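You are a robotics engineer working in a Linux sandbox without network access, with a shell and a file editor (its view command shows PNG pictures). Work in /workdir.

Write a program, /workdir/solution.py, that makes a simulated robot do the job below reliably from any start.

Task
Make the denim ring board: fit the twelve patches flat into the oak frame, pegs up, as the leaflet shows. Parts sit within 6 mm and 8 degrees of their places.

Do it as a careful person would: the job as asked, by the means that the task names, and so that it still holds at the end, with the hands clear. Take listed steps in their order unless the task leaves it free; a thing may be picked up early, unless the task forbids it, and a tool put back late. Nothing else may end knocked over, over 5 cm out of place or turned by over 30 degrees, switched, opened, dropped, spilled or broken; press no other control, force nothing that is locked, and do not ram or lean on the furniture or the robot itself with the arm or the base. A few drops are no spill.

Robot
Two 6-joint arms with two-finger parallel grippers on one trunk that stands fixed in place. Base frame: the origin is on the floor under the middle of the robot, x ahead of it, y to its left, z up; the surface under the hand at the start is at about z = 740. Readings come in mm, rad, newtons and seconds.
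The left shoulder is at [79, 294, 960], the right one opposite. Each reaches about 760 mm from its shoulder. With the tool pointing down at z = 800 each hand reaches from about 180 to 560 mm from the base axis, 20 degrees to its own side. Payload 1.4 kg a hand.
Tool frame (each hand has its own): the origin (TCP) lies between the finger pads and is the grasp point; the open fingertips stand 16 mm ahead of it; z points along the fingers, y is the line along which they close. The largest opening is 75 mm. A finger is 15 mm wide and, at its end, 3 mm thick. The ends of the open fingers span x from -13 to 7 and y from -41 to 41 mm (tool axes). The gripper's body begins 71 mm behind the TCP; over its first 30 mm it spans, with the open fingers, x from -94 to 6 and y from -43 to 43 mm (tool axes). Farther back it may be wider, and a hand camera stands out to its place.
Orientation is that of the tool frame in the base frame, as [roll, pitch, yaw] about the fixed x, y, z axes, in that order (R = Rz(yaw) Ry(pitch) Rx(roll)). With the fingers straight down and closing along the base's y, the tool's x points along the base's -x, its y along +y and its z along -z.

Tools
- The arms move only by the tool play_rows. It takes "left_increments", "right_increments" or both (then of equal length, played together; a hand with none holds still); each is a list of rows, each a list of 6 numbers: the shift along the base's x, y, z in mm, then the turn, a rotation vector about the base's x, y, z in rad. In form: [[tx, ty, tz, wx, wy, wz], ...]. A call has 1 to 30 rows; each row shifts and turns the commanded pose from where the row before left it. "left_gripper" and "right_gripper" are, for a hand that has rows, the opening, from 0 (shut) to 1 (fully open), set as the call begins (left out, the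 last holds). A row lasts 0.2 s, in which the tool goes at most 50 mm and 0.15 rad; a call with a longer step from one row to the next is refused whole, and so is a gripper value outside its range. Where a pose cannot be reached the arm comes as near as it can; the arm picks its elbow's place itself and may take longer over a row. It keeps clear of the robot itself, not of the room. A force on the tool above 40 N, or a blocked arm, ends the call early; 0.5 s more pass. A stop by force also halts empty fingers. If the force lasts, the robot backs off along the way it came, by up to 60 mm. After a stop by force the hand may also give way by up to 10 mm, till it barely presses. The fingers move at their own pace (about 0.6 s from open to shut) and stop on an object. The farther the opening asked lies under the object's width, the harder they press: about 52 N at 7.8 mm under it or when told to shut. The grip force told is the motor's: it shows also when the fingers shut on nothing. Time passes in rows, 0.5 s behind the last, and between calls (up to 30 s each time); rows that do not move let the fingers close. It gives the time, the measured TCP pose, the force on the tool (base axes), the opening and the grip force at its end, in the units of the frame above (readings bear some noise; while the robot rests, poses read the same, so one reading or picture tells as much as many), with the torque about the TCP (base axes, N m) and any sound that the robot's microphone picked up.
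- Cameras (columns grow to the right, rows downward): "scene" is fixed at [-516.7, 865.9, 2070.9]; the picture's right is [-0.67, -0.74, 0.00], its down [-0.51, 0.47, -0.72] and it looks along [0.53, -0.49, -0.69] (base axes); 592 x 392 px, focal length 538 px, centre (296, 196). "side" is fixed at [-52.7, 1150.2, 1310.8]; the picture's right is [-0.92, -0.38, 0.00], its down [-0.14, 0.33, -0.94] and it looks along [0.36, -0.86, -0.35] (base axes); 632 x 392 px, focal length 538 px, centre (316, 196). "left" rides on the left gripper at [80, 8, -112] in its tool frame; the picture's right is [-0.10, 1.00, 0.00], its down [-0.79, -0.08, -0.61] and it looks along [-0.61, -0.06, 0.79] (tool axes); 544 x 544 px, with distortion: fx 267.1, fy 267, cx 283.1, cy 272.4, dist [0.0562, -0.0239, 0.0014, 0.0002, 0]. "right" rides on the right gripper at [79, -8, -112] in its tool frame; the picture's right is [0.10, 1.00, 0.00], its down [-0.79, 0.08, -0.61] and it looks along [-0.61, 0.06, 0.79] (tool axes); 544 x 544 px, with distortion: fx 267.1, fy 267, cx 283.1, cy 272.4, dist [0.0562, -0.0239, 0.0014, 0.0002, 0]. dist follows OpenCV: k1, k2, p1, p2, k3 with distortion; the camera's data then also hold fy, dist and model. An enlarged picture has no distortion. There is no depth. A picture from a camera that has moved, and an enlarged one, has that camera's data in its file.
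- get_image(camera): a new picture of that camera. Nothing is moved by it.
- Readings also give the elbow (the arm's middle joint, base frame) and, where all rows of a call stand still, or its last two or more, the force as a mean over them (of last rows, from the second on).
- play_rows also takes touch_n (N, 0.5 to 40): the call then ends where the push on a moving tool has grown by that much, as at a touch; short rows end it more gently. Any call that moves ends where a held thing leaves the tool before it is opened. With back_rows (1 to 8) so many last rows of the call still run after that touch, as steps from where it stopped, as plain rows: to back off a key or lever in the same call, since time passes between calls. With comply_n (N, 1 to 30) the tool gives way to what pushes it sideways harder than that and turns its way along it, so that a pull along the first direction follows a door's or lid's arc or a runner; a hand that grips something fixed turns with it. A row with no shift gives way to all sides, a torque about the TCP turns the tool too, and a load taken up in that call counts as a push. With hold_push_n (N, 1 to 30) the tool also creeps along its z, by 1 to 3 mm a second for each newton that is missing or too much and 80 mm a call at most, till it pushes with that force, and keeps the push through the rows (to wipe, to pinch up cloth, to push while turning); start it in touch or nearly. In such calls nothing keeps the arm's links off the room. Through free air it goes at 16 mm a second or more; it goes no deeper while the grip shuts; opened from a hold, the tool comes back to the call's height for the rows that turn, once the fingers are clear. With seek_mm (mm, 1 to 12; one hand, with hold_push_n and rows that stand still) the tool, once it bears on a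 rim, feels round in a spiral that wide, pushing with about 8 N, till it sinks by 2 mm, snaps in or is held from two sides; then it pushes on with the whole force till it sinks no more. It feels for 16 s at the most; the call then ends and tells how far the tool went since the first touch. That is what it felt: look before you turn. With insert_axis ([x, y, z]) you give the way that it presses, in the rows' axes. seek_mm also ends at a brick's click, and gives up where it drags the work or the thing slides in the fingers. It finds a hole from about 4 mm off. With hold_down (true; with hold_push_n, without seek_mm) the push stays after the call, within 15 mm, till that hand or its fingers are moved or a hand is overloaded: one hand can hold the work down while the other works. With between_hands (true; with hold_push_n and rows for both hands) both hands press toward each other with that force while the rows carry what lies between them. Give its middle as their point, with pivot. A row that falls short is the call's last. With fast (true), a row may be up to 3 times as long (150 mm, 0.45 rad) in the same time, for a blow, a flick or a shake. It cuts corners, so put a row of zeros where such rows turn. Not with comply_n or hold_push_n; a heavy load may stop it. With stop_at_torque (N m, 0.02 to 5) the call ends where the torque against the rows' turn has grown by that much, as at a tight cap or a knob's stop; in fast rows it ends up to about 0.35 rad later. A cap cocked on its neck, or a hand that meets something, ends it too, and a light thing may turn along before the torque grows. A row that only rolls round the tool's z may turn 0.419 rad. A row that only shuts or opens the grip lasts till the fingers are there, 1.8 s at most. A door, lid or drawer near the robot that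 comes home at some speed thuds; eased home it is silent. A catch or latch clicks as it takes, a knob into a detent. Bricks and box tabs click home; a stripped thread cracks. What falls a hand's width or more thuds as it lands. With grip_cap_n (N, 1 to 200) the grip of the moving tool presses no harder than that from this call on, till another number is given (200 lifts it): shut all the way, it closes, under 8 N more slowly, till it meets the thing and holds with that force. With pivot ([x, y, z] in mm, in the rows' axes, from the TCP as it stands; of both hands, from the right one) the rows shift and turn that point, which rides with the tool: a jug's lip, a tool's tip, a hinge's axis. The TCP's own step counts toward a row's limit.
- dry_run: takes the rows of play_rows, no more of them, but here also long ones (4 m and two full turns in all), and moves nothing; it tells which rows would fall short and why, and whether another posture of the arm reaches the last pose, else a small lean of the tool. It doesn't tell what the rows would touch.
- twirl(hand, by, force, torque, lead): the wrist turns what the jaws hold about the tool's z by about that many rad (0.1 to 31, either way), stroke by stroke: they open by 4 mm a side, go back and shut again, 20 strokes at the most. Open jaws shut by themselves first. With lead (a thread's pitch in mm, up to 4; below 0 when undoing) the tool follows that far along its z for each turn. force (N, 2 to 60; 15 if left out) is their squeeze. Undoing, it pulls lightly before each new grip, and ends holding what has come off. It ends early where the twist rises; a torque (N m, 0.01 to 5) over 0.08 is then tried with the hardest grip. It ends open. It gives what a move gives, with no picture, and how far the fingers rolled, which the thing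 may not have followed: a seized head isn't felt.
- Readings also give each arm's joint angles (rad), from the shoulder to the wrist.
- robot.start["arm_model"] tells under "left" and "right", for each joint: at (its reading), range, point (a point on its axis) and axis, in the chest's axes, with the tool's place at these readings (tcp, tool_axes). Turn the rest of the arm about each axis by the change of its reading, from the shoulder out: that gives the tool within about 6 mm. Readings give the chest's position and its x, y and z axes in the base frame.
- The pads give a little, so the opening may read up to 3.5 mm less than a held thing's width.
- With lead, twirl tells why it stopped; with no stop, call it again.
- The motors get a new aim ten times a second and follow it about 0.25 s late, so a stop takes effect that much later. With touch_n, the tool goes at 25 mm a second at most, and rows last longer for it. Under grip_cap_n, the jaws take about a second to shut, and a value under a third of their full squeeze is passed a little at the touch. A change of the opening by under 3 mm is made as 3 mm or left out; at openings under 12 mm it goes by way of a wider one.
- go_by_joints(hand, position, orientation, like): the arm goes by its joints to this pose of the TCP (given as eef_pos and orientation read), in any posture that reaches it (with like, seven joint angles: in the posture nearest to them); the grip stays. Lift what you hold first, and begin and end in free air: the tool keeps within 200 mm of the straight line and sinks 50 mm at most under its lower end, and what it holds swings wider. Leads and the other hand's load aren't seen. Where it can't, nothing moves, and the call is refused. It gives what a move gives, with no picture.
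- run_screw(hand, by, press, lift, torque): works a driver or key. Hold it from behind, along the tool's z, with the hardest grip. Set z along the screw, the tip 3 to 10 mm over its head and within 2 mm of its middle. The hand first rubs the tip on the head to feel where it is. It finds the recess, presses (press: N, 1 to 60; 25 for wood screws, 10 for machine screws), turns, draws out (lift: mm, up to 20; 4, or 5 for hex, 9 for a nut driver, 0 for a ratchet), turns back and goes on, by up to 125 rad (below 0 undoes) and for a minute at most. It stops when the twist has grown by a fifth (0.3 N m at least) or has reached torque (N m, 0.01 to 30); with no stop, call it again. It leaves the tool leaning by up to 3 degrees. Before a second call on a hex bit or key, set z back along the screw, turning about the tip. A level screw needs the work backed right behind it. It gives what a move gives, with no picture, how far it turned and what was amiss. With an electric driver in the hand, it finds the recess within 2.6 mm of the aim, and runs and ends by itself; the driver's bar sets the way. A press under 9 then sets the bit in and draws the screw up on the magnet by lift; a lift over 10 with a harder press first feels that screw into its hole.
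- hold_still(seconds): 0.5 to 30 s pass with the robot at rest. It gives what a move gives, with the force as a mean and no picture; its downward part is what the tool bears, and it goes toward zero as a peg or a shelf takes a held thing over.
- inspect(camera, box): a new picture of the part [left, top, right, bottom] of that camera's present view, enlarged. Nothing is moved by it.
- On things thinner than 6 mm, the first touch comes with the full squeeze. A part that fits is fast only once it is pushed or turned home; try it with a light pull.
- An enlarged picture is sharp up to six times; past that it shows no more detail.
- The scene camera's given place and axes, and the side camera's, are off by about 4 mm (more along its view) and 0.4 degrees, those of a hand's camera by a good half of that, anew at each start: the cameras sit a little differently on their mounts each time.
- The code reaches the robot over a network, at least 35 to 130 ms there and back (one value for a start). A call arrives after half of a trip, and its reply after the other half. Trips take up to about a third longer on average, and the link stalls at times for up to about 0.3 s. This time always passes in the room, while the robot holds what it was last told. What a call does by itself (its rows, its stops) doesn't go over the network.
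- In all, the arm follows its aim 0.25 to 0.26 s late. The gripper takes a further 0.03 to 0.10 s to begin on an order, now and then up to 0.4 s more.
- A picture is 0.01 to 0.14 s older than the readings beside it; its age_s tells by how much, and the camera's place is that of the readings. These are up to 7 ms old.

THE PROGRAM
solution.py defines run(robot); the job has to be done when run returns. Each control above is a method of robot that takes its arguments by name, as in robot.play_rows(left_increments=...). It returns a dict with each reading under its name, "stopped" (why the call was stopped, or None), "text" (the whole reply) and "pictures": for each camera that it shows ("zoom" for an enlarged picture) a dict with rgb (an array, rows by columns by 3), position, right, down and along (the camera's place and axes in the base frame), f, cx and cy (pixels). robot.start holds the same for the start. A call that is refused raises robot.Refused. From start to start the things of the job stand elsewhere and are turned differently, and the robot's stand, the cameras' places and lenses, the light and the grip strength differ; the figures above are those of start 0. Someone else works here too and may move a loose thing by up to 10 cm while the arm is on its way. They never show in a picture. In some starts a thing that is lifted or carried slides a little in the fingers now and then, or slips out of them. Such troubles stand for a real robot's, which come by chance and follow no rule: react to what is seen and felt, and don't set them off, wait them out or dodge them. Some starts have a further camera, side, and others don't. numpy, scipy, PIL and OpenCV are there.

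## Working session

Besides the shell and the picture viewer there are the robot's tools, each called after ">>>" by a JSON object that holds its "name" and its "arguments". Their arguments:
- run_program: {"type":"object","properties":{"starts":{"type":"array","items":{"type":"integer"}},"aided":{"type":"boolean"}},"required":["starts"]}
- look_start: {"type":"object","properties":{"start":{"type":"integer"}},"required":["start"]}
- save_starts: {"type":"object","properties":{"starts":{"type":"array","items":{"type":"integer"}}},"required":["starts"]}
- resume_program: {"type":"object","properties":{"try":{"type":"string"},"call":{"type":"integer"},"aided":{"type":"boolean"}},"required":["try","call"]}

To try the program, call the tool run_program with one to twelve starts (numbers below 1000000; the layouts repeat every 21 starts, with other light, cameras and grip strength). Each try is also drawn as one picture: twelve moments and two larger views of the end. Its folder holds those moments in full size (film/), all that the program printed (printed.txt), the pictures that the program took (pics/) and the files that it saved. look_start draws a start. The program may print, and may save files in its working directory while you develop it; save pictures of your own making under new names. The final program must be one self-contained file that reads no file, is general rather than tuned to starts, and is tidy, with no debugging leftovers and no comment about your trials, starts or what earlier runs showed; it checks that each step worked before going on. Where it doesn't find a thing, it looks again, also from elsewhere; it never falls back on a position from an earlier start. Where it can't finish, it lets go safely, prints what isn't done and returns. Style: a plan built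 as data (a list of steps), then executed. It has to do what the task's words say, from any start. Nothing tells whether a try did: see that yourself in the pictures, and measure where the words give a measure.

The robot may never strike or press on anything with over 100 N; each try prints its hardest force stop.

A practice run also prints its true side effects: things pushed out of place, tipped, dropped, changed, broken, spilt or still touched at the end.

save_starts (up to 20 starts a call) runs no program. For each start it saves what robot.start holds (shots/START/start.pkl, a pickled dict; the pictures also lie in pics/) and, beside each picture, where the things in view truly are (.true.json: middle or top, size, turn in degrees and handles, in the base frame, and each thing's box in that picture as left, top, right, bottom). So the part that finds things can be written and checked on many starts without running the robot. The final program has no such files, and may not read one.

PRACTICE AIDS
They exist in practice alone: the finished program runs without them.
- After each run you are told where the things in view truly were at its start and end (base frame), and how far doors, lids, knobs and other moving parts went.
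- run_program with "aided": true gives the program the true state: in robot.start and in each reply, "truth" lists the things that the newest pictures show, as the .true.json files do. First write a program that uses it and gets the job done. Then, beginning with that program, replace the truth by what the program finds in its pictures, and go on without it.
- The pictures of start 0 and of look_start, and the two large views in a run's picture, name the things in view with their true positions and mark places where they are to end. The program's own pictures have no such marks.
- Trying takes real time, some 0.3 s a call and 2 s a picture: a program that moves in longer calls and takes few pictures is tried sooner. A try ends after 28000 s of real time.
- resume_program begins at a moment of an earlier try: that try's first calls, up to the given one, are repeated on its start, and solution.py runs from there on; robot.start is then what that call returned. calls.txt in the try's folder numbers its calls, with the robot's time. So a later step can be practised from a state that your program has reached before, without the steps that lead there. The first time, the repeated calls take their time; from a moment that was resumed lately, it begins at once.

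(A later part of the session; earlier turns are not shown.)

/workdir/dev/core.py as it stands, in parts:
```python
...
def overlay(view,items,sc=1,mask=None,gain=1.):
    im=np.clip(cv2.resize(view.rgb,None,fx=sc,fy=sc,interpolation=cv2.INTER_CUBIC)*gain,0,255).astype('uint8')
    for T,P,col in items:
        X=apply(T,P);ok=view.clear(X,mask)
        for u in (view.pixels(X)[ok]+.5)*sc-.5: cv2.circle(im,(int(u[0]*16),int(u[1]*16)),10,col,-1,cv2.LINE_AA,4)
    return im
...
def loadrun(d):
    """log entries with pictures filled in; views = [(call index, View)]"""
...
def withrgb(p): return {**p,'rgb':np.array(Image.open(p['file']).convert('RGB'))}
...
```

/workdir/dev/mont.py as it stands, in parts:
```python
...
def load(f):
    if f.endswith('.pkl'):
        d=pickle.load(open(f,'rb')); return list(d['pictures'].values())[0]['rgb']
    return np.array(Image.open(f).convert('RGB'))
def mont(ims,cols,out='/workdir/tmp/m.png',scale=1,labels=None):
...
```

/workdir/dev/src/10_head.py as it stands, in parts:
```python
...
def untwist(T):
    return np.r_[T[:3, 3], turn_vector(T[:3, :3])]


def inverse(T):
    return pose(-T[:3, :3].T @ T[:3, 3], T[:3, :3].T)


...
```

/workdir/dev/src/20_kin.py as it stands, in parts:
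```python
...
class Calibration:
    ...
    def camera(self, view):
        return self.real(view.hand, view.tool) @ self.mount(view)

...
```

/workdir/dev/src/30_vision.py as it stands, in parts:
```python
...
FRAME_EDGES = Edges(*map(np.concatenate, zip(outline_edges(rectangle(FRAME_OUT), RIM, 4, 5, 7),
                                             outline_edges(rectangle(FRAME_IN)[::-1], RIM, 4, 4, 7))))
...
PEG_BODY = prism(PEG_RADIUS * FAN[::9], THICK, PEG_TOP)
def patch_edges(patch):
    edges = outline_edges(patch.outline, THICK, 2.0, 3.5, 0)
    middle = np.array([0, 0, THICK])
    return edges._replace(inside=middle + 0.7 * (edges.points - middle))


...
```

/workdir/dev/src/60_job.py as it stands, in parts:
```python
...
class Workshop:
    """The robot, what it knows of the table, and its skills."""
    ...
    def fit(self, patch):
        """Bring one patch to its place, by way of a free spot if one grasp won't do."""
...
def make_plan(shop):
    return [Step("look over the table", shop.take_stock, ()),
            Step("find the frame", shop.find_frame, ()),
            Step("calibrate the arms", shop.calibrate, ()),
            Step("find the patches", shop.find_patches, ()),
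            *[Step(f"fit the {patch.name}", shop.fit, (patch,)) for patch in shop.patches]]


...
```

```bash
cd /workdir; cat dev/src/60_job.py
```

```text
# ---------------------------------------------------------------- the job

# Hand poses (x, y outward, z, heading outward and tilt in degrees) that look over the table.
PARKED = (270, 430, 1000, 25, 0)
SURVEY = [(330, 450, 1030, 35, 10), (520, 380, 1000, 10, 20), (350, 310, 1040, 0, 8),
          (500, 210, 1000, -10, 20), (380, 120, 1030, -20, 10), (320, 110, 980, -40, 0)]
# Views of the frame that calibrate an arm: heading aside (degrees), distance, least tilt.
ROUND_FRAME = [(0, 380, 10), (-50, 340, 15), (0, 300, 35), (45, 340, 15), (0, 270, 10)]


class Trouble(Exception):
    """Something did not work; the message says what was seen or felt."""


def stance(arm, x, y, z, heading, tilt):
    return pose((x, arm.side * y, z), tool_turn(arm.side * heading * DEG, tilt * DEG))


class Workshop:
    """The robot, what it knows of the table, and its skills."""

    def __init__(self, robot):
        self.calibration = Calibration({hand: Linkage(hand, robot.start) for hand in HANDS})
        self.arms = {hand: Arm(robot, hand, self.calibration) for hand in HANDS}
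        self.patches = leaflet_patches()
        self.ground = Ground()
        self.views = []
        self.working = None

    # Getting about

    def use(self, hand):
        """One arm works at a time; the other waits at its side."""
        if self.working not in (None, self.arms[hand]):
            self.park()
        self.working = self.arms[hand]
        return self.working

    def park(self):
        arm, self.working = self.working, None
        if arm is not None:
            self.travel(arm, stance(arm, *PARKED))

    def travel(self, arm, goal, **options):
        """Move through free air, and beside the leaflet only straight in and out."""
        limit = self.calibration.frame[0, 3] + FRAME_OUT[1] - 30
        waypoints = [goal]
        if self.calibration.sightings and abs(goal[1, 3] - arm.pose[1, 3]) > 30:
            waypoints = [shifted(T, (limit - T[0, 3], 0, 0)) for T in (arm.pose, goal) if T[0, 3] > limit] + [goal]
        return arm.move(*waypoints, **options)

    def planner(self, *but):
        known = [patch for patch in self.patches if patch.pose is not None and patch not in but]
        return Planner(self.calibration, self.ground, known)

    def place_of(self, patch):
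        return self.calibration.frame @ flat_pose(*patch.home, FLOOR)

    def on_board(self, T):
        return inverse(self.calibration.frame) @ T

    # Looking

    def take_stock(self):
        """Look over the whole table with both hands."""
        for arm in self.arms.values():
            arm.move(stance(arm, *PARKED), opening=0)
        for hand in HANDS:
            arm = self.use(hand)
            for entry in SURVEY:
                arm.move(stance(arm, *entry))
                self.views.append(arm.look())

    def find_frame(self):
        candidates = [(view.cut(outline).mean(), view, rough) for view in self.views
                      for outline, rough in frame_outlines(view, self.calibration.camera(view))]
        for _, view, rough in sorted(candidates, key=lambda entry: entry[0]):
            self.calibration.begin(rough)
            if fit_frame(view, self.calibration, search=True):
                return
        raise Trouble("the frame is not to be seen")

    def calibrate(self):
        """Each hand looks at the frame from several sides."""
        self.ground.bare[:] = 1
        planner = self.planner()
        for hand in reversed(HANDS):
            arm = self.use(hand)
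            for aside, distance, tilt in ROUND_FRAME:
                T = planner.vantage(hand, self.calibration.frame[:3, 3], aside * DEG, distance, tilt)
                if T is not None and arm.move(T):
                    self.views.append(arm.look())
            views = [view for view in self.views if view.hand == hand]
            missed = [view for view in views[len(SURVEY):] + views[:len(SURVEY)]
                      if not fit_frame(view, self.calibration, search=True)]
            missed = [view for view in missed if not fit_frame(view, self.calibration, search=True)]
            if len(views) - len(missed) < 3:
                raise Trouble(f"the {hand} camera doesn't make out the frame")
        self.calibration.fix_frame()
        self.ground.bare[:] = 0
        for view in self.views:
            self.ground.note(view, self.calibration.camera(view), self.calibration.table)

    def recognise(self, views):
        """Tell which loose patch each piece of cloth in these views is, and note where it lies."""
        found = [blob for view in views for blob in cloth_blobs(view, self.calibration.camera(view), self.calibration)]
        groups = []
        for blob in sorted(found, key=lambda blob: blob.grain):
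            group = next((group for group in groups if np.linalg.norm(group[0].middle - blob.middle) < 25), None)
            if group is None:
                groups.append([blob])
            elif blob.grain < 1.5 * group[0].grain:
                group.append(blob)
        loose = [patch for patch in self.patches if not patch.fitted]
        cost, poses = np.zeros((len(groups), len(loose))), {}
        for (g, group), (p, patch) in itertools.product(enumerate(groups), enumerate(loose)):
            matches = [resemblance(blob, patch, self.calibration.table) for blob in group]
            cost[g, p] = np.median([match[0] for match in matches]) + 0.5 * group[0].grain
            poses[g, p] = min(matches[:2], key=lambda match: match[0])[1]
            if patch.pose is not None and np.linalg.norm(patch.pose[:2, 3] - group[0].middle) > 25:
                cost[g, p] += 1.5
        seen = []
        for g, p in zip(*linear_sum_assignment(np.minimum(cost, 14))):
            if cost[g, p] < 14:
                loose[p].pose = poses[g, p]
                self.ground.clear_round(poses[g, p][:3, 3], 60)
                seen.append(loose[p])
        return seen

    def find_patches(self):
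        self.recognise(self.views)
        for patch in self.patches:
            if patch.pose is None:
                self.search(patch)

    def search(self, patch):
        """Look for a patch, first round where it last was, then all over the table."""
        last, patch.pose = patch.pose, None
        points = [(x, y) for y in (0, 250, -250, 480, -480) for x in (330, 520, 720)]
        if last is not None:
            points = [last[:2, 3]] * 2 + sorted(points, key=lambda point: np.linalg.norm(point - last[:2, 3]))
        for number, point in enumerate(at_height(points, self.calibration.table)):
            hand = "left" if point[1] > 0 else "right"
            if self.working is not None and abs(point[1]) < 120:
                hand = self.working.hand
            for aside in (0,) if last is None or number != 1 else (40, -40):
                T = self.planner().vantage(hand, point, aside * DEG, 340)
                if T is not None and self.travel(self.use(hand), T, opening=0):
                    if patch in self.recognise([self.working.look()]):
                        return
        raise Trouble(f"the {patch.name} is not to be seen")

    def pegs_mask(self, view, camera, but):
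        mask = view.blind.copy()
        for patch in self.patches:
            if patch.pose is not None and patch is not but:
                view.hide(mask, apply(inverse(camera) @ patch.pose, PEG_BODY), 4)
        return mask

    def camera_at_frame(self, view, patch, seen):
        """The camera's pose as the frame's edges give it.  The patch, at `seen` in the camera, may hide some."""
        mask = self.pegs_mask(view, self.calibration.camera(view), patch)
        view.hide(mask, apply(seen, PEG_BODY), 4)
        if self.on_board(self.calibration.camera(view) @ seen)[2, 3] > FLOOR + 4:
            view.hide(mask, apply(seen, prism(patch.outline, 0, THICK)), 4)
        fit = fit_frame(view, self.calibration, mask)
        return self.calibration.camera(view) if fit is None else self.calibration.frame @ inverse(fit.pose)

    def spot(self, view, patch, shift=4.0, rise=1.0, yaw=4 * DEG, lean=0.3 * DEG):
        """The pose in the camera of a patch that lies about where it was, or None."""
        camera = self.calibration.camera(view)
        expected = inverse(camera) @ patch.pose
        prior = self.calibration.doubt(view, False) + spread_about(expected, shift, rise, yaw, lean)
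        fit = fit_patch(view, patch, expected, prior, self.pegs_mask(view, camera, patch))
        trace_log("spot", patch, fit)
        return fit and fit.pose

    def in_hand(self, arm, patch, held):
        """A new view, and the held patch's pose in the tool's axes as it shows there."""
        view = arm.look()
        mount = self.calibration.mount(view)
        expected = inverse(mount) @ held
        for size, spans in ((1, (4, 2, 2)), (3, (8, 5, 3, 2, 2))):
            prior = spread_about(expected @ pose(28 * UP), 1.5 * size, 1.5 * size, 2 * size * DEG, 1.5 * size * DEG)
            fit = fit_patch(view, patch, expected, prior, view.blind, spans)
            if fit and (fit.share > 0.85 or size > 1):
                trace_log("held", patch, fit, mount @ fit.pose)
                return view, mount @ fit.pose
        raise Trouble("the patch doesn't show in the hand")

    # Handling

    def lifted(self, T, patch_pose):
        return shifted(T, (self.calibration.table + CARRY - patch_pose[2, 3]) * UP)

    def pick(self, patch, carry):
        """Take a patch by its peg and lift it.  Gives its pose in the tool's axes, or None if it had moved."""
        arm = self.use(carry.hand)
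        held = inverse(grasp_pose(carry.heading - yaw_of(patch.pose), carry.tilt))
        if not self.travel(arm, self.lifted(patch.pose @ inverse(held), patch.pose), opening=OPEN):
            raise Trouble("the arm was stopped on its way")
        view, planned = arm.look(), patch.pose
        seen = self.spot(view, patch)
        if seen is None:
            if patch not in self.recognise([view]):
                self.search(patch)
            return None
        patch.pose = self.calibration.camera(view) @ seen
        if np.linalg.norm(patch.pose[:2, 3] - planned[:2, 3]) > 15 or abs(wrap(yaw_of(patch.pose) - yaw_of(planned))) > 12 * DEG:
            return None
        held = inverse(grasp_pose(carry.heading - yaw_of(patch.pose), carry.tilt))
        target = patch.pose @ inverse(held)
        there = arm.move(shifted(target, 30 * UP), shifted(target, 4 * UP), step=10) and arm.settle(target, 1.2)
        trace_log("at peg", arm, target)
        if there:
            arm.grip(0)
            held = inverse(arm.pose) @ patch.pose
            held[:3, 3] -= (0, apply(held, 28 * UP)[1], 0)
        arm.move(self.lifted(target, patch.pose), step=15)
        if not (there and arm.holds):
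            raise Trouble(f"the fingers missed the peg (opening {arm.opening:.0f} mm)")
        return held

    def carry_to(self, arm, patch, held, goal):
        self.travel(arm, self.lifted(goal @ inverse(held), goal), step=25)
        self.check_hold(arm, patch, held)

    def check_hold(self, arm, patch, held):
        patch.pose = arm.pose @ held
        if not arm.holds:
            raise Trouble("the patch slipped out of the fingers")

    def let_go(self, arm, patch):
        arm.grip(OPEN)
        arm.move(self.lifted(arm.pose, patch.pose), step=12)

    def set_aside(self, arm, patch, held, goal):
        """Lay the held patch on a free spot of the table."""
        self.carry_to(arm, patch, held, goal)
        target = shifted(goal @ inverse(held), UP)
        arm.move(shifted(target, 4 * UP), step=10)
        arm.settle(target, 1.5)
        self.check_hold(arm, patch, held)
        patch.pose = flat_pose(*patch.pose[:2, 3], self.calibration.table, yaw_of(patch.pose))
        self.let_go(arm, patch)

    def sight(self, arm, patch, held):
        """See the held patch against the frame.  Gives the tool's pose and the patch's in the tool's axes."""
        self.check_hold(arm, patch, held)
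        view, held = self.in_hand(arm, patch, held)
        back = inverse(self.calibration.mount(view))
        tool = self.camera_at_frame(view, patch, back @ held) @ back
        patch.pose = tool @ held
        trace_log("sight", patch, self.on_board(patch.pose), arm)
        return tool, held

    def highest_corner(self, patch):
        """How far the patch's underside stands above the frame's floor, at the most."""
        return patch.corners(self.on_board(patch.pose))[:, 2].max() - FLOOR

    def insert(self, arm, patch, held):
        """Lower the held patch into the frame beside its place, slide it home and let go."""
        frame = self.calibration.frame
        neighbours = [other.corners(self.on_board(other.pose))[:, :2] for other in self.patches if other.fitted]
        entry, home = way_in(patch, neighbours)
        trace_log("way", entry - patch.home, home - patch.home)
        above = frame @ flat_pose(*entry, RIM + 6)
        self.carry_to(arm, patch, held, above)
        tool, held = self.sight(arm, patch, held)
        arm.correct(offset(tool, shifted(above, 4 * UP) @ inverse(held)))
        for attempt in range(4):
            for _ in range(5):
                tool, held = self.sight(arm, patch, held)
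                miss = patch.corners(patch.pose) - patch.corners(above)
                if abs(miss[:, :2]).max() < 0.9 and np.ptp(miss[:, 2]) < 2.5 and abs(miss[:, 2].mean()) < 3:
                    break
                arm.correct(offset(tool, above @ inverse(held)))
            arm.nudge((self.calibration.table + RIM - 6 - patch.pose[2, 3]) * UP)
            tool, held = self.sight(arm, patch, held)
            if self.highest_corner(patch) < 6.5:
                break
            arm.nudge(12 * UP, step=4)
            tool, held = self.sight(arm, patch, held)
            arm.correct(offset(tool, above @ inverse(held)))
        else:
            raise Trouble("the patch keeps catching on an edge")
        slide = apply(frame, (*home, FLOOR)) - patch.pose[:3, 3]
        beyond = 2.5 * frame[:3, :3] @ (1, 1, 0)
        arm.nudge(slide[2] * UP, slide + beyond, slide + beyond, slide)
        tool, held = self.sight(arm, patch, held)
        self.let_go(arm, patch)

    def inspect_seat(self, arm, patch):
        """Look whether a patch in the frame lies flat at its place."""
        view = arm.look()
        seen = self.spot(view, patch, 1.5, 2.0, 2 * DEG, 2 * DEG)
        if seen is None:
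            return False
        patch.pose = self.camera_at_frame(view, patch, seen) @ seen
        lying = self.on_board(patch.pose)
        trace_log("seat", patch, lying, arm)
        return (np.linalg.norm(lying[:2, 3] - patch.home) < 5 and abs(yaw_of(lying)) < 5 * DEG
                and self.highest_corner(patch) < 4)

    def make_room(self, patch):
        """Move the loose patches that are in the way of the hand's only approach to this one."""
        others = [other for other in self.patches if other is not patch and not other.fitted and other.pose is not None]
        carry = self.planner(patch, *others).carry(patch, self.place_of(patch))
        if carry.cost == np.inf:
            raise Trouble("no hand reaches it")
        tool = shifted(grasp_pose(carry.heading, carry.tilt), patch.pose[:3, 3])
        other = min(others, key=lambda other: min(self.planner(patch, *set(others) - {other}).clearance(tool)))
        return other, self.planner(other).staged(other, self.place_of(other), patch.pose[:3, 3])

    def fit(self, patch):
        """Bring one patch to its place, by way of a free spot if one grasp won't do."""
        goal, trouble = self.place_of(patch), "too many tries"
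        for _ in range(10):
            if patch.pose is None:
                self.search(patch)
            moving, carry = patch, self.planner(patch).carry(patch, goal)
            if carry.cost == np.inf:
                moving, carry = self.make_room(patch)
            if carry.cost == np.inf:
                raise Trouble("the way to it can't be cleared")
            trace_log("carry", moving, carry, carry.goal is goal)
            try:
                held = self.pick(moving, carry)
                if held is None:
                    continue
                if carry.goal is not goal:
                    self.set_aside(self.working, moving, held, carry.goal)
                    continue
                self.insert(self.working, patch, held)
                patch.fitted = self.inspect_seat(self.working, patch)
                if patch.fitted:
                    return
                trouble = "it doesn't lie flat at its place"
            except Trouble as error:
                trouble = str(error)
                trace_log("trouble", moving, trouble)
                self.let_go(self.working, moving)
        raise Trouble(trouble)


Step = namedtuple("Step", "name action arguments")


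def make_plan(shop):
    return [Step("look over the table", shop.take_stock, ()),
            Step("find the frame", shop.find_frame, ()),
            Step("calibrate the arms", shop.calibrate, ()),
            Step("find the patches", shop.find_patches, ()),
            *[Step(f"fit the {patch.name}", shop.fit, (patch,)) for patch in shop.patches]]


def run(robot):
    shop = Workshop(robot)
    plan = make_plan(shop)
    for number, step in enumerate(plan):
        try:
            step.action(*step.arguments)
        except Trouble as trouble:
            print(f"Could not {step.name}: {trouble}.")
            print("Not done:", "; ".join(step.name for step in plan[number:]))
            break
    else:
        print("All twelve patches lie flat at their places.")
    shop.park()
```

>>> {"name": "run_program", "arguments": {"starts": [9], "aided": true}}

```text
start 9: the program ran to its end; ended at 285 s after 219 calls; force stops 0; side effects: none; picture: runs/008_start9/film.png
truly, at the start (base frame, mm): dark denim patch middle [251.0, -224.0, 758.0], turned -122.0 degrees; pale denim patch middle [520.0, 337.0, 758.0], turned 166.0 degrees; grey denim patch middle [579.0, -370.0, 758.0], turned -70.0 degrees; cream denim patch middle [648.0, 350.0, 758.0], turned 172.0 degrees; grey denim patch middle [671.0, 250.0, 758.0], turned 115.0 degrees; cream denim patch middle [406.0, -436.0, 758.0], turned -159.0 degrees; dark denim patch middle [491.0, 192.0, 758.0], turned 135.0 degrees; pale denim patch middle [501.0, -248.0, 758.0], turned 72.0 degrees; pale denim patch middle [657.0, -502.0, 758.0], turned -22.0 degrees; dark denim patch middle [501.0, 469.0, 758.0], turned -28.0 degrees; cream denim patch middle [717.0, -340.0, 758.0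], turned 168.0 degrees; grey denim patch middle [315.0, 248.0, 758.0], turned -62.0 degrees; oak frame middle [510.0, -20.0, 749.0], turned -90.0 degrees
truly, at the end (base frame, mm): dark denim patch middle [251.0, -224.0, 758.0], turned -122.0 degrees; pale denim patch middle [520.0, 337.0, 758.0], turned 166.0 degrees; grey denim patch middle [579.0, -370.0, 758.0], turned -70.0 degrees; cream denim patch middle [648.0, 350.0, 758.0], turned 172.0 degrees; grey denim patch middle [671.0, 250.0, 758.0], turned 115.0 degrees; cream denim patch middle [406.0, -436.0, 758.0], turned -159.0 degrees; dark denim patch middle [491.0, 192.0, 758.0], turned 135.0 degrees; pale denim patch middle [501.0, -248.0, 758.0], turned 72.0 degrees; pale denim patch middle [657.0, -502.0, 758.0], turned -22.0 degrees; dark denim patch middle [501.0, 469.0, 758.0], turned -28.0 degrees; cream denim patch middle [577.0, -50.0, 773.0], turned -89.0 degrees; grey denim patch middle [566.0, -105.0, 767.0], turned -90.0 degrees; red square mop pad middle [480.0, 595.0, 753.0], turned -100.0 degrees; teal square mop pad middle [477.0, 670.0, 753.0], turned -82.0 degrees; red square mop pad middle [555.0, 592.0, 753.0], turned -76.0 degrees; teal square mop pad middle [553.0, 668.0, 753.0], turned -85.0 degrees
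166 trouble cream patch 2 of row 1 the patch keeps catching on an edge
175 trouble cream patch 2 of row 1 the fingers missed the peg (opening 0 mm)
218 trouble cream patch 2 of row 1 the cream patch 2 of row 1 is not to be seen
Traceback (most recent call last):
  File "solution.py", line 1234, in fit
    held = self.pick(moving, carry)
  File "solution.py", line 1112, in pick
    self.search(patch)
    ~~~~~~~~~~~^^^^^^^
  File "solution.py", line 1057, in search
    raise Trouble(f"the {patch.name} is not to be seen")
<run_path>.Trouble: the cream patch 2 of row 1 is not to be seen

During handling of the above exception, another exception occurred:

Traceback (most recent call last):
  File "solution.py", line 1327, in run
    try: _run(TAP)
         ~~~~^^^^^
  File "solution.py", line 1268, in run
    step.action(*step.arguments)
    ~~~~~~~~~~~^^^^^^^^^^^^^^^^^
  File "solution.py", line 1248, in fit
    self.let_go(self.working, moving)
    ~~~~~~~~~~~^^^^^^^^^^^^^^^^^^^^^^
  File "solution.py", line 1141, in let_go
    arm.move(self.lifted(arm.pose, patch.pose), step=12)
             ~~~~~~~~~~~^^^^^^^^^^^^^^^^^^^^^^
  File "solution.py", line 1100, in lifted
    return shifted(T, (self.calibration.table + CARRY - patch_pose[2, 3]) * UP)
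                                                        ~~~~~~~~~~^^^^^^
TypeError: 'NoneType' object is not subscriptable
calls 219 cpu 17
```

```bash
cd /workdir; cat runs/008_start9/trace.txt; ls runs/008_start9/pics | tail -70 | tr '\n' ' '
```

```text
48 carry grey #0 cost 1.8 right hd 60 tilt 35 from [326.2 246.3 739.9 -60.0] to frame
51 spot share 1.00 n 90 step 6.0 2.1
53 at peg [0.6 -0.2 0.6]
55 way [-2.2 -2.4][1.0 0.8]
57 held share 0.88 n 69 step 3.3 1.6 peg [1.3 -0.9 2.5] axis [-32.2 -1.6 -47.4]
57 sight [2.6 -6.8 53.8][-0.3 1.4 -0.1] F[-8.5 -2.3 -0.1] TRUE[3.6 -4.2 65.0 103.0 -1.0 1.0]
59 held share 0.82 n 63 step 7.5 4.6 peg [3.2 -1.6 -5.1] axis [-31.1 2.3 -48.0]
59 sight [-1.4 -3.2 27.6][3.6 -2.1 -2.3] F[0.7 0.3 0.3] TRUE[-5.4 2.8 33.0 73.0 -1.0 2.0]
61 held share 0.91 n 71 step 0.4 0.4 peg [3.5 -1.7 -5.4] axis [-31.0 2.3 -48.1]
61 sight [-1.6 -2.7 13.1][0.1 -0.7 0.9] F[-1.2 -0.3 -0.2] TRUE[-6.4 4.8 18.0 58.0 2.0 2.0]
63 held share 0.80 n 61 step 3.0 2.0 peg [4.2 -1.9 -8.2] axis [-30.9 4.0 -48.1]
63 sight [-1.1 -1.6 18.0][1.2 -1.3 -1.1] F[-0.3 0.8 1.0] TRUE[-7.4 6.8 21.0 61.0 1.0 3.0]
65 held share 0.88 n 69 step 2.1 1.9 peg [3.9 -1.8 -6.2] axis [-31.5 2.5 -47.8]
65 sight [-3.2 -2.3 15.1][-1.1 0.9 0.8] F[0.7 0.3 1.1] TRUE[-8.4 6.8 18.0 61.0 2.0 4.0]
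67 held share 0.87 n 67 step 0.5 0.4 peg [3.9 -1.8 -5.8] axis [-31.3 2.5 -47.9]
67 sight [-2.0 -1.5 14.0][0.1 0.6 0.4] F[-3.1 -1.9 0.7] TRUE[-7.4 6.8 18.0 59.0 2.0 3.0]
70 held share 0.72 n 55 step 2.4 5.3 peg [2.6 -2.0 -5.4] axis [-30.7 4.3 -48.2]
70 sight [-3.2 4.1 13.7][2.6 -0.7 -5.2] F[-0.4 0.2 2.2] TRUE[-8.4 9.8 18.0 58.0 1.0 2.0]
72 held share 0.87 n 65 step 4.7 8.6 peg [3.4 -7.4 -9.8] axis [-32.5 -1.1 -47.2]
72 sight [1.7 2.1 16.8][-2.3 2.5 1.2] F[-0.1 0.3 0.6] TRUE[-8.4 9.8 18.0 58.0 1.0 2.0]
74 held share 0.89 n 68 step 1.3 2.1 peg [3.4 -7.1 -8.5] axis [-33.6 -2.2 -46.3]
74 sight [-1.0 -10.2 15.5][-3.4 0.0 0.8] F[-7.7 -2.1 1.8] TRUE[-10.4 -2.2 18.0 57.0 0.0 2.0]
76 held share 0.97 n 71 step 8.8 1.9 peg [-0.5 -4.6 -1.5] axis [-32.7 -0.7 -47.0]
76 sight [-8.2 3.2 13.8][1.7 -0.5 -0.3] F[-1.2 -0.4 0.3] TRUE[-12.4 4.8 18.0 59.0 -1.0 3.0]
78 held share 0.93 n 71 step 2.9 2.5 peg [-1.0 -4.2 1.4] axis [-33.7 -2.4 -46.3]
78 sight [-4.8 -1.7 11.9][-1.4 0.5 1.3] F[0.9 0.4 1.2] TRUE[-6.4 -0.2 19.0 59.0 -1.0 2.0]
80 held share 0.99 n 73 step 1.7 2.6 peg [-0.9 -4.5 -0.4] axis [-32.5 -0.8 -47.2]
80 sight [0.5 -3.4 16.9][1.7 -0.5 -1.5] F[-0.9 -0.6 0.3] TRUE[-2.4 -2.2 22.0 63.0 -2.0 3.0]
82 held share 0.93 n 69 step 0.6 0.6 peg [-0.7 -4.7 -1.0] axis [-32.3 -0.4 -47.3]
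82 sight [-2.0 -1.8 15.0][0.9 -0.3 -0.4] F[-5.3 -2.1 0.4] TRUE[-5.4 -0.2 20.0 60.0 -1.0 1.0]
84 held share 1.00 n 73 step 2.6 1.5 peg [-2.1 -3.4 1.4] axis [-33.0 0.8 -46.9]
84 sight [-3.8 -0.3 1.4][0.5 -1.6 -1.0] F[-4.2 -1.7 2.3] TRUE[-5.4 -0.2 9.0 48.0 -1.0 1.0]
86 held share 1.00 n 73 step 0.6 0.1 peg [-2.3 -3.3 1.9] axis [-32.8 0.8 -46.9]
86 sight [-2.7 0.4 0.7][0.4 -0.8 -0.4] F[3.0 1.5 0.7] TRUE[-3.4 0.8 9.0 47.0 0.0 1.0]
89 spot share 1.00 n 90 step 1.5 0.5
89 seat [-2.9 1.1 0.6][0.1 -0.5 -0.3] F[-3.3 -0.8 -1.1] TRUE[-3.4 0.8 9.0 46.0 0.0 0.0]
89 carry cream #1 cost 8.3 right hd -10 tilt 52 from [730.5 -334.5 739.9 170.0] to [480.0 -340.0]
91 spot none
91 carry cream #1 cost 7.6 right hd -5 tilt 49 from [720.8 -345.9 739.9 165.0] to [480.0 -340.0]
93 spot share 0.99 n 102 step 7.1 1.9
95 at peg [-0.2 0.4 0.8]
103 carry cream #1 cost 1.2 right hd -40 tilt 30 from [480.9 -339.2 739.9 -169.9] to frame
105 spot share 0.99 n 103 step 5.6 0.9
107 at peg [0.6 -0.0 1.0]
109 way [-4.4 -2.4][-2.0 0.8]
111 held share 0.89 n 81 step 6.1 1.6 peg [0.9 -4.7 0.3] axis [-28.4 -1.5 -49.7]
111 sight [-0.4 -0.6 54.1][-0.4 1.2 0.0] F[-11.4 -5.3 -1.0] TRUE[-5.2 3.2 59.0 97.0 0.0 0.0]
113 held share 0.95 n 87 step 1.0 0.9 peg [1.1 -5.1 -0.3] axis [-29.2 -1.7 -49.3]
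113 sight [-3.6 -6.8 23.6][-1.3 -0.0 0.5] F[4.0 1.3 0.1] TRUE[-11.2 -0.8 27.0 66.0 0.0 1.0]
115 held share 0.93 n 86 step 0.4 0.4 peg [1.0 -5.1 -0.5] axis [-29.5 -1.7 -49.1]
115 sight [-4.0 -1.0 15.7][-0.1 -0.2 -0.1] F[0.6 0.1 0.1] TRUE[-12.2 4.2 19.0 59.0 0.0 2.0]
117 held share 0.98 n 89 step 3.4 0.8 peg [-0.9 -3.4 1.9] axis [-29.3 -1.0 -49.2]
117 sight [-5.8 -1.9 11.8][0.3 -0.7 -0.3] F[-1.4 0.1 0.1] TRUE[-10.2 1.2 16.0 56.0 0.0 2.0]
119 held share 0.94 n 85 step 0.6 0.2 peg [-1.0 -3.4 2.4] axis [-29.1 -1.0 -49.3]
119 sight [-4.5 -1.7 14.0][0.5 0.2 0.1] F[0.7 0.5 0.6] TRUE[-8.2 1.2 19.0 58.0 0.0 1.0]
121 held share 0.99 n 89 step 0.4 0.1 peg [-1.2 -3.4 2.8] axis [-29.0 -1.0 -49.4]
121 sight [-7.4 1.8 10.0][1.4 0.6 0.2] F[-0.5 0.8 2.7] TRUE[-10.2 4.2 16.0 55.0 0.0 2.0]
123 held share 0.99 n 89 step 0.3 0.1 peg [-1.3 -3.4 2.9] axis [-28.9 -0.9 -49.5]
123 sight [-6.0 0.3 10.4][1.1 0.5 0.1] F[7.7 3.3 -1.7] TRUE[-9.2 2.2 16.0 55.0 0.0 2.0]
125 held share 0.93 n 84 step 0.6 0.1 peg [-0.9 -3.5 2.5] axis [-28.9 -1.0 -49.5]
125 sight [-3.6 -3.7 20.1][-0.3 -0.2 -0.0] F[0.7 1.0 -0.4] TRUE[-8.2 0.2 25.0 64.0 0.0 1.0]
127 held share 0.93 n 85 step 2.9 0.8 peg [0.8 -4.9 0.4] axis [-28.9 -1.7 -49.5]
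127 sight [-2.4 -2.6 18.4][-0.4 0.4 0.3] F[-0.2 0.3 1.2] TRUE[-9.2 2.2 23.0 61.0 0.0 1.0]
129 held share 1.00 n 90 step 2.8 0.8 peg [-1.0 -3.3 2.3] axis [-29.1 -1.0 -49.4]
129 sight [-8.5 -1.4 11.0][0.5 -0.2 0.1] F[1.1 0.6 0.3] TRUE[-10.2 1.2 17.0 56.0 0.0 1.0]
131 held share 0.96 n 86 step 0.3 0.2 peg [-1.0 -3.5 2.6] axis [-28.9 -1.0 -49.5]
131 sight [-4.2 -4.0 15.7][-0.3 -0.3 -0.2] F[2.3 1.9 1.2] TRUE[-9.2 -0.8 21.0 60.0 0.0 1.0]
133 held share 0.98 n 88 step 0.3 0.6 peg [-1.2 -3.3 2.5] axis [-28.6 -0.5 -49.7]
133 sight [-2.8 -3.8 12.2][0.4 -0.3 -0.4] F[1.0 0.8 -0.1] TRUE[-7.2 -0.8 18.0 56.0 0.0 1.0]
136 held share 0.98 n 88 step 0.4 0.6 peg [-1.3 -3.3 2.9] axis [-28.9 -0.9 -49.5]
136 sight [-4.6 -1.1 11.4][-0.1 0.1 0.1] F[-0.8 0.0 0.3] TRUE[-9.2 2.2 17.0 56.0 0.0 1.0]
138 held share 0.97 n 87 step 0.2 0.4 peg [-1.2 -3.3 2.7] axis [-28.7 -0.7 -49.6]
138 sight [-4.0 -3.6 12.7][-0.4 -0.3 0.0] F[-0.2 0.1 -0.6] TRUE[-8.2 -0.8 18.0 57.0 0.0 1.0]
140 held share 0.95 n 86 step 3.2 1.1 peg [0.7 -4.9 0.4] axis [-28.9 -1.7 -49.5]
140 sight [-2.8 -1.9 20.3][-0.8 0.9 0.4] F[3.6 1.3 -0.2] TRUE[-10.2 3.2 25.0 63.0 0.0 0.0]
142 held share 0.93 n 86 step 1.0 0.5 peg [0.9 -4.9 -0.4] axis [-29.3 -1.7 -49.2]
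142 sight [-3.0 -2.8 17.0][-0.2 0.1 0.1] F[-5.3 -2.7 1.0] TRUE[-9.2 2.2 21.0 60.0 0.0 2.0]
144 held share 0.96 n 88 step 0.3 0.2 peg [1.0 -4.9 -0.6] axis [-29.4 -1.9 -49.2]
144 sight [-4.7 -1.5 18.6][0.1 0.2 -0.0] F[-0.6 0.4 -0.7] TRUE[-11.2 3.2 22.0 62.0 0.0 2.0]
146 held share 0.95 n 87 step 0.1 0.1 peg [1.0 -4.9 -0.6] axis [-29.4 -1.8 -49.1]
146 sight [-3.7 -1.6 16.3][0.1 0.2 -0.1] F[7.6 3.6 -0.2] TRUE[-11.2 3.2 19.0 59.0 0.0 2.0]
148 held share 0.98 n 89 step 3.3 0.8 peg [-1.0 -3.3 1.8] axis [-29.5 -1.1 -49.1]
148 sight [-10.2 4.4 10.7][1.7 0.1 -0.4] F[-2.1 -0.6 2.2] TRUE[-13.2 7.2 15.0 56.0 0.0 3.0]
150 held share 0.98 n 88 step 0.9 0.4 peg [-1.2 -3.3 2.5] axis [-29.1 -1.0 -49.3]
150 sight [-10.1 3.8 10.4][1.7 0.1 -0.3] F[-2.2 -0.9 -1.2] TRUE[-13.2 6.2 15.0 56.0 0.0 3.0]
152 held share 0.97 n 87 step 1.2 2.1 peg [-0.9 -3.2 1.3] axis [-28.1 0.7 -49.9]
152 sight [-1.4 -8.3 15.0][0.8 -1.4 -0.5] F[-3.1 -1.0 -0.8] TRUE[-6.2 -4.8 19.0 59.0 0.0 2.0]
154 held share 0.97 n 87 step 1.6 1.8 peg [-1.2 -3.2 2.8] axis [-28.8 -0.8 -49.5]
154 sight [-6.5 -0.2 17.9][-0.7 0.9 0.6] F[-0.2 0.5 1.6] TRUE[-11.2 4.2 23.0 61.0 1.0 0.0]
156 held share 1.00 n 90 step 0.3 0.5 peg [-1.3 -3.2 2.7] axis [-28.5 -0.4 -49.7]
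156 sight [-4.5 -3.7 8.9][-0.1 -0.4 0.2] F[3.1 0.5 -0.8] TRUE[-6.2 0.2 15.0 53.0 0.0 1.0]
158 held share 0.94 n 85 step 0.2 0.6 peg [-1.3 -3.3 2.9] axis [-28.6 -1.0 -49.6]
158 sight [-3.4 -1.5 15.9][-0.4 0.3 -0.2] F[-1.1 -0.5 0.3] TRUE[-7.2 2.2 22.0 60.0 0.0 1.0]
160 held share 0.97 n 87 step 0.0 0.1 peg [-1.3 -3.3 2.9] axis [-28.7 -1.0 -49.6]
160 sight [-5.8 -3.3 12.8][-0.2 -0.0 0.1] F[0.9 0.1 0.0] TRUE[-7.2 0.2 19.0 57.0 0.0 1.0]
163 held share 0.99 n 89 step 1.2 1.5 peg [-1.2 -3.2 1.7] axis [-28.3 0.4 -49.8]
163 sight [-2.7 -2.9 10.9][1.3 -0.4 -0.5] F[-3.8 -1.3 -0.2] TRUE[-7.2 0.2 16.0 54.0 0.0 1.0]
165 held share 0.94 n 85 step 0.9 1.4 peg [-1.0 -3.0 0.7] axis [-27.7 1.5 -50.2]
165 sight [-0.1 -5.7 12.7][1.9 -1.2 -0.8] F[-0.8 -0.3 -2.9] TRUE[-5.2 -2.8 17.0 55.0 0.0 1.0]
166 trouble cream patch 2 of row 1 the patch keeps catching on an edge
168 carry cream #1 cost 1.0 right hd 25 tilt 30 from [569.0 -53.3 761.5 -90.5] to frame
170 spot share 0.75 n 79 step 7.6 1.7
173 at peg [-0.3 0.5 -0.1]
175 trouble cream patch 2 of row 1 the fingers missed the peg (opening 0 mm)
177 carry cream #1 cost 1.0 right hd 25 tilt 30 from [565.8 -57.6 766.9 -89.0] to frame
179 spot none
218 trouble cream patch 2 of row 1 the cream patch 2 of row 1 is not to be seen
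161_right.json 161_right.png 163_right.json 163_right.png 165_right.json 165_right.png 168_right.json 168_right.png 170_right.json 170_right.png 172_right.json 172_right.png 174_right.json 174_right.png 176_right.json 176_right.png 179_right.json 179_right.png 181_right.json 181_right.png 183_right.json 183_right.png 185_right.json 185_right.png 188_right.json 188_right.png 191_right.json 191_right.png 193_right.json 193_right.png 199_right.json 199_right.png 208_right.json 208_right.png 210_right.json 210_right.png 213_right.json 213_right.png 215_right.json 215_right.png 217_right.json 217_right.png 219_right.json 219_right.png 221_right.json 221_right.png 223_right.json 223_right.png 226_right.json 226_right.png 228_right.json 228_right.png 231_left.json 231_left.png 233_left.json 233_left.png 235_left.json 235_left.png 239_right.json 239_right.png 241_right.json 241_right.png 243_right.json 243_right.png 246_left.json 246_left.png 248_left.json 248_left.png 250_left.json 250_left.png 
```

View /workdir/runs/008_start9/film.png

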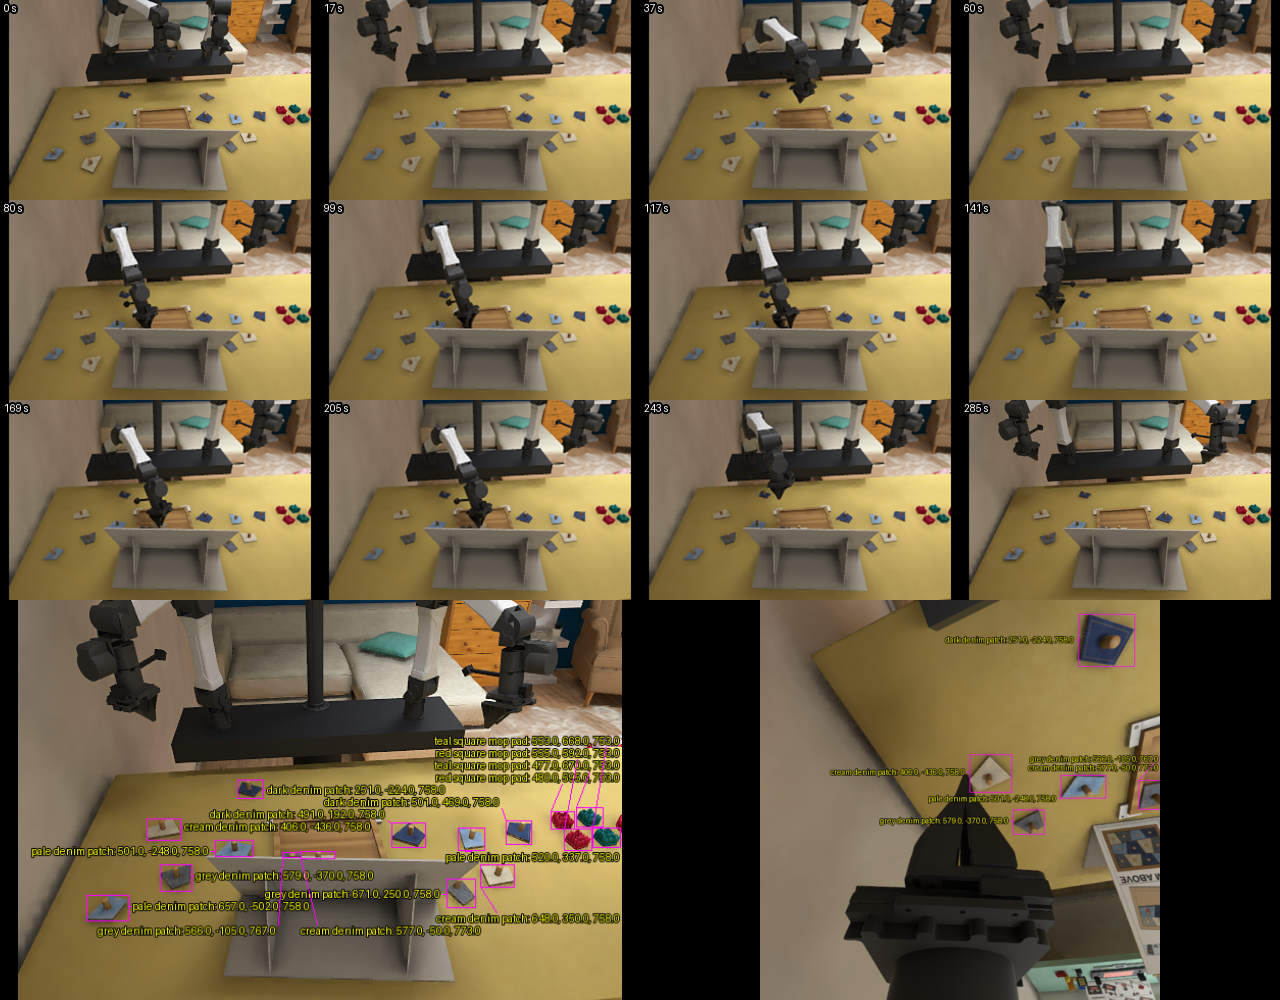

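```bash
cd /workdir/dev; cat core.py; cat mont.py; head -c 1500 ../runs/008_start9/calls.txt; python3 -c "
import pickle
log=pickle.load(open('../runs/008_start9/log.pk','rb'))
print(log[57][0], log[57][2].keys()); print(log[56][2]['text'][:1500]); print(log[57][2]['truth'][0]); print(log[57][2]['pictures'])
"
```

```text
import glob as _g, pickle, os
for _f in sorted(_g.glob(os.path.dirname(os.path.abspath(__file__))+'/src/*.py')): exec(compile(open(_f).read(),_f,'exec'))
from mont import mont
np.set_printoptions(precision=2,suppress=True,linewidth=200)
def toolT(b,h): return pose(b[h+'_eef_pos'],Rotation.from_euler('xyz',b[h+'_orientation']).as_matrix())
def loadview(f,h=None):
    d=pickle.load(open(f,'rb'));k,p=list(d['pictures'].items())[0];h=h or k;b=d if h+'_eef_pos' in d else d['before']
    return View(p,h,toolT(b,h),b[h+'_grip_width']),d
def startof(st): return pickle.load(open(f'/workdir/shots/{st}/start.pkl','rb'))
def overlay(view,items,sc=1,mask=None,gain=1.):
    im=np.clip(cv2.resize(view.rgb,None,fx=sc,fy=sc,interpolation=cv2.INTER_CUBIC)*gain,0,255).astype('uint8')
    for T,P,col in items:
        X=apply(T,P);ok=view.clear(X,mask)
        for u in (view.pixels(X)[ok]+.5)*sc-.5: cv2.circle(im,(int(u[0]*16),int(u[1]*16)),10,col,-1,cv2.LINE_AA,4)
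    return im
from PIL import Image
def loadrun(d):
    """log entries with pictures filled in; views = [(call index, View)]"""
    d=d if d.startswith('/') else '/workdir/runs/'+d
    log=pickle.load(open(d+'/log.pk','rb'));files=[f for f in sorted(_g.glob(d+'/pics/*.png'),key=lambda f:int(f.split('/')[-1].split('_')[0])) if not f.split('/')[-1].startswith('000')]
    k=0
    for name,kw,rep in log:
        for cam,p in rep.get('pictures',{}).items():
            if name=='start': p['file']=f'{d}/pics/000_{cam}.png'
            else: p['file']=files[k];k+=1
    return log
def withrgb(p): return {**p,'rgb':np.array(Image.open(p['file']).convert('RGB'))}
def runviews(log):
    s=log[0][2];mount={h:inverse(toolT(s,h))@camera_pose(s['pictures'][h]) for h in HANDS};last=s;out=[]
    for i,(name,kw,rep) in enumerate(log):
        if 'left_grip_width' in rep: last=rep
        if name in('get_image','inspect') and kw['camera'] in HANDS:
            h=kw['camera'];p=withrgb(list(rep['pictures'].values())[0])
            v=View(p,h,camera_pose(p)@inverse(mount[h]),last[h+'_grip_width']);v.call=i;v.truth=rep.get('truth');v.last=last;out.append(v)
    return out
import sys,pickle,numpy as np,cv2
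from PIL import Image
def load(f):
    if f.endswith('.pkl'):
        d=pickle.load(open(f,'rb')); return list(d['pictures'].values())[0]['rgb']
    return np.array(Image.open(f).convert('RGB'))
def mont(ims,cols,out='/workdir/tmp/m.png',scale=1,labels=None):
    ims=[cv2.resize(i,None,fx=scale,fy=scale,interpolation=cv2.INTER_AREA if scale<1 else cv2.INTER_CUBIC) for i in ims]
    H=max(i.shape[0] for i in ims); W=max(i.shape[1] for i in ims); R=-(-len(ims)//cols)
    M=np.zeros((R*H,cols*W,3),np.uint8)
    for k,im in enumerate(ims):
        im=im.copy()
        if labels: cv2.putText(im,labels[k],(4,16),0,.5,(255,0,0),1)
        M[(k//cols)*H:(k//cols)*H+im.shape[0],(k%cols)*W:(k%cols)*W+im.shape[1]]=im
    Image.fromarray(M).save(out)
if __name__=='__main__':
    cols=int(sys.argv[1]); sc=float(sys.argv[2]); fs=sys.argv[3:]
    mont([load(f) for f in fs],cols,scale=sc,labels=[f.split('/')[-1][:-4] for f in fs])
1 1.8 s play_rows
2 4.8 s play_rows
3 5.9 s play_rows
4 6.0 s get_image
5 7.8 s play_rows
6 7.8 s get_image
7 9.6 s play_rows
8 9.6 s get_image
9 11.4 s play_rows
10 11.4 s get_image
11 13.0 s play_rows
12 13.1 s get_image
13 14.4 s play_rows
14 14.5 s get_image
15 17.1 s play_rows
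16 18.2 s play_rows
17 18.3 s get_image
18 20.1 s play_rows
19 20.1 s get_image
20 22.0 s play_rows
21 22.0 s get_image
22 23.8 s play_rows
23 23.9 s get_image
24 25.4 s play_rows
25 25.5 s get_image
26 26.9 s play_rows
27 26.9 s get_image
28 28.6 s play_rows
29 28.6 s get_image
30 30.8 s play_rows
31 30.9 s get_image
32 33.0 s play_rows
33 33.1 s get_image
34 35.1 s play_rows
35 35.1 s get_image
36 37.1 s play_rows
37 37.1 s get_image
38 41.5 s play_rows
39 44.7 s play_rows
40 44.7 s get_image
41 46.9 s play_rows
42 47.0 s get_image
43 49.1 s play_rows
44 49.2 s get_image
45 51.3 s play_rows
46 51.3 s get_image
47 53.3 s play_rows
48 53.4 s get_image
49 59.6 s play_rows
50 64.2 s play_rows
51 64.2 s get_image
52 66.2 s play_rows
53 67.6 s play_rows
54 68.5 s play_rows
55 70.1 s play_rows
56 74.1 s play_rows
57 74.2 s get_image
58 77.3 s play_rows
59 77.3 s get_image
60 80.2 s play_rows
61 80.2 s get_image
62 83.1 s play_rows
63 83.2 s get_image
64 86.0 s play_rows
65 86.0 s get_image
66 89.0 s play_rows
67 89.0 s get_image
68 92.0 s play_rows
69 94.2 s play_rows
70 94.2 s get_image
71 95.7 s play_rows
72 95.7 s get_image
73 98.8 s play_rows
74 98.8 s get_image
75 101.7 s play_rows
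76 101.8 s get_iget_image dict_keys(['stopped', 'text', 'taken', 'truth', 'pictures'])
t: 74.1
left_eef_pos: [263.1, 435.2, 995.6]
left_orientation: [-3.14, 0.014, -2.665]
left_contact_force: [-1.3, -1.3, -0.3]
left_ft_torque: [0.06, 0.03, 0.02]
left_grip_width: 0.0
left_gripper_force: 42.0
left_joint angles: [-0.572, 0.047, 0.0, 1.714, 1.367, 1.569, -0.096]
left_elbow: [87.2, 318.2, 1224.0]
right_eef_pos: [566.4, -119.6, 824.0]
right_orientation: [3.128, 0.527, -2.62]
right_contact_force: [-8.5, -2.3, -0.1]
right_ft_torque: [0.02, -0.08, -0.07]
right_grip_width: 12.7
right_gripper_force: 54.6
right_joint angles: [0.321, 0.848, 0.0, 1.288, 0.49, 1.457, -0.175]
right_elbow: [267.2, -231.0, 1135.0]
right joints allow a turn about the tool's z of: [2.269, -1.92]
chest position: [-0.2, -0.1, 960.1]
chest axes: [[1.0, 0.0, 0.0], [0.0, 1.0, 0.0], [0.0, 0.0, 1.0]]
{'name': 'dark denim patch', 'centre': [251.0, -224.0, 758.0], 'size': [69.0, 47.0, 37.0], 'yaw': -122.0, 'tilt': 0, 'foot_top_z': [740.0, 777.0]}
{'right': {'position': array([ 463.8, -191.3,  880.6]), 'right': array([-0.5756,  0.8169, -0.0376]), 'down': array([0.2882, 0.2455, 0.9256]), 'along': array([ 0.7653,  0.5219, -0.3767]), 'f': 267.1, 'cx': 283.1, 'cy': 272.4, 'fy': 267.0, 'dist': array([ 0.0562, -0.0239,  0.0014,  0.0002,  0.    ]), 'model': 'radial', 'age_s': 0.11}}
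```

```bash
cd /workdir/dev; cat > replay.py <<'EOF'
from core import *
class End(Exception): pass
class Replay:
    class Refused(Exception): pass
    def __init__(s,log,upto=10**9):
        s.log=log;s.i=0;s.upto=upto;s.start=s.fill(log[0][2])
    def fill(s,rep): return {**rep,'pictures':{k:withrgb(p) for k,p in rep.get('pictures',{}).items()}}
    def __getattr__(s,name):
        def call(**kw):
            if s.i+1>=len(s.log) or s.i+1>s.upto: raise End()
            s.i+=1;n,k,rep=s.log[s.i];assert n==name,(s.i,n,name)
            return s.fill(rep)
        return call
SIZES = [(69,47),(77,54),(71,58),(57,63),(53,84),(69,76),(79,67),(77,56),(67,52),(75,56),(79,62),(57,65)]
def truth_of(truth,patch):
    a,b=SIZES[11-patch.row*4-patch.column]
    for t in truth or []:
        if "denim patch" in t["name"] and abs(t["size"][0]-a)+abs(t["size"][1]-b)<1.5: return t
def setup(run):
    """Workshop after calibration and recognition, from a run's first calls"""
    import core
    core.trace_log=lambda *a:None
    log=loadrun(run);r=Replay(log);shop=Workshop(r)
    for step in make_plan(shop)[:4]: step.action(*step.arguments)
    return log,shop,r
EOF
cat > t11.py <<'EOF'
from replay import *
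import core
log,shop,r=setup('008_start9')
rec=[]
o1=core.fit_frame;o2=core.fit_patch
def ff(view,cal,mask=None,search=False):
    exp=inverse(cal.camera(view))@cal.frame
    f=o1(view,cal,mask,search);rec.append((r.i,'frame',view,f,mask,exp));return f
def fp(view,patch,exp,prior,mask,*a):
    f=o2(view,patch,exp,prior,mask,*a);rec.append((r.i,'patch',view,f,patch,exp));return f
core.fit_frame=ff;core.fit_patch=fp
r.upto=135
try:
    for p in shop.patches: shop.fit(p)
except End: pass
ims=[];lab=[]
for i in (57,61,84,89,115,121):
    items=[];
    for j,k,v,f,x,exp in rec:
        if j==i and f is not None:
            view=v
            if k=='frame': items+=[(f.pose,FRAME_EDGES.points,(0,255,0))];print(i,'frame',f.share,f.count,untwist(inverse(exp)@f.pose)*[1,1,1,57,57,57])
            else: items+=[(f.pose,patch_edges(x).points,(255,0,0)),(f.pose,PEG_BODY,(0,0,255))]
    ims.append(overlay(view,items,2,gain=1.2)[200:900,150:1000]);lab.append(str(i))
mont(ims[:4],2,labels=lab,scale=.9);mont(ims[4:],2,out='/workdir/tmp/m2.png',labels=lab[4:])
EOF
python3 t11.py
```

```text
57 frame 0.9502762430939227 172 [-1.23 -0.19 -0.68 -0.03 -0.    0.02]
61 frame 0.8926553672316384 158 [ 0.31 -0.02 -0.2  -0.04  0.1  -0.02]
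84 frame 0.806282722513089 154 [-0.17  0.15 -0.11  0.04 -0.08 -0.04]
89 frame 0.9238095238095239 194 [-0.8   0.16 -0.    0.1  -0.02  0.11]
115 frame 0.753731343283582 101 [-0.46  0.79  0.41  0.13  0.05  0.03]
121 frame 0.7443609022556391 99 [ 0.44  0.19  0.29 -0.   -0.    0.01]
```

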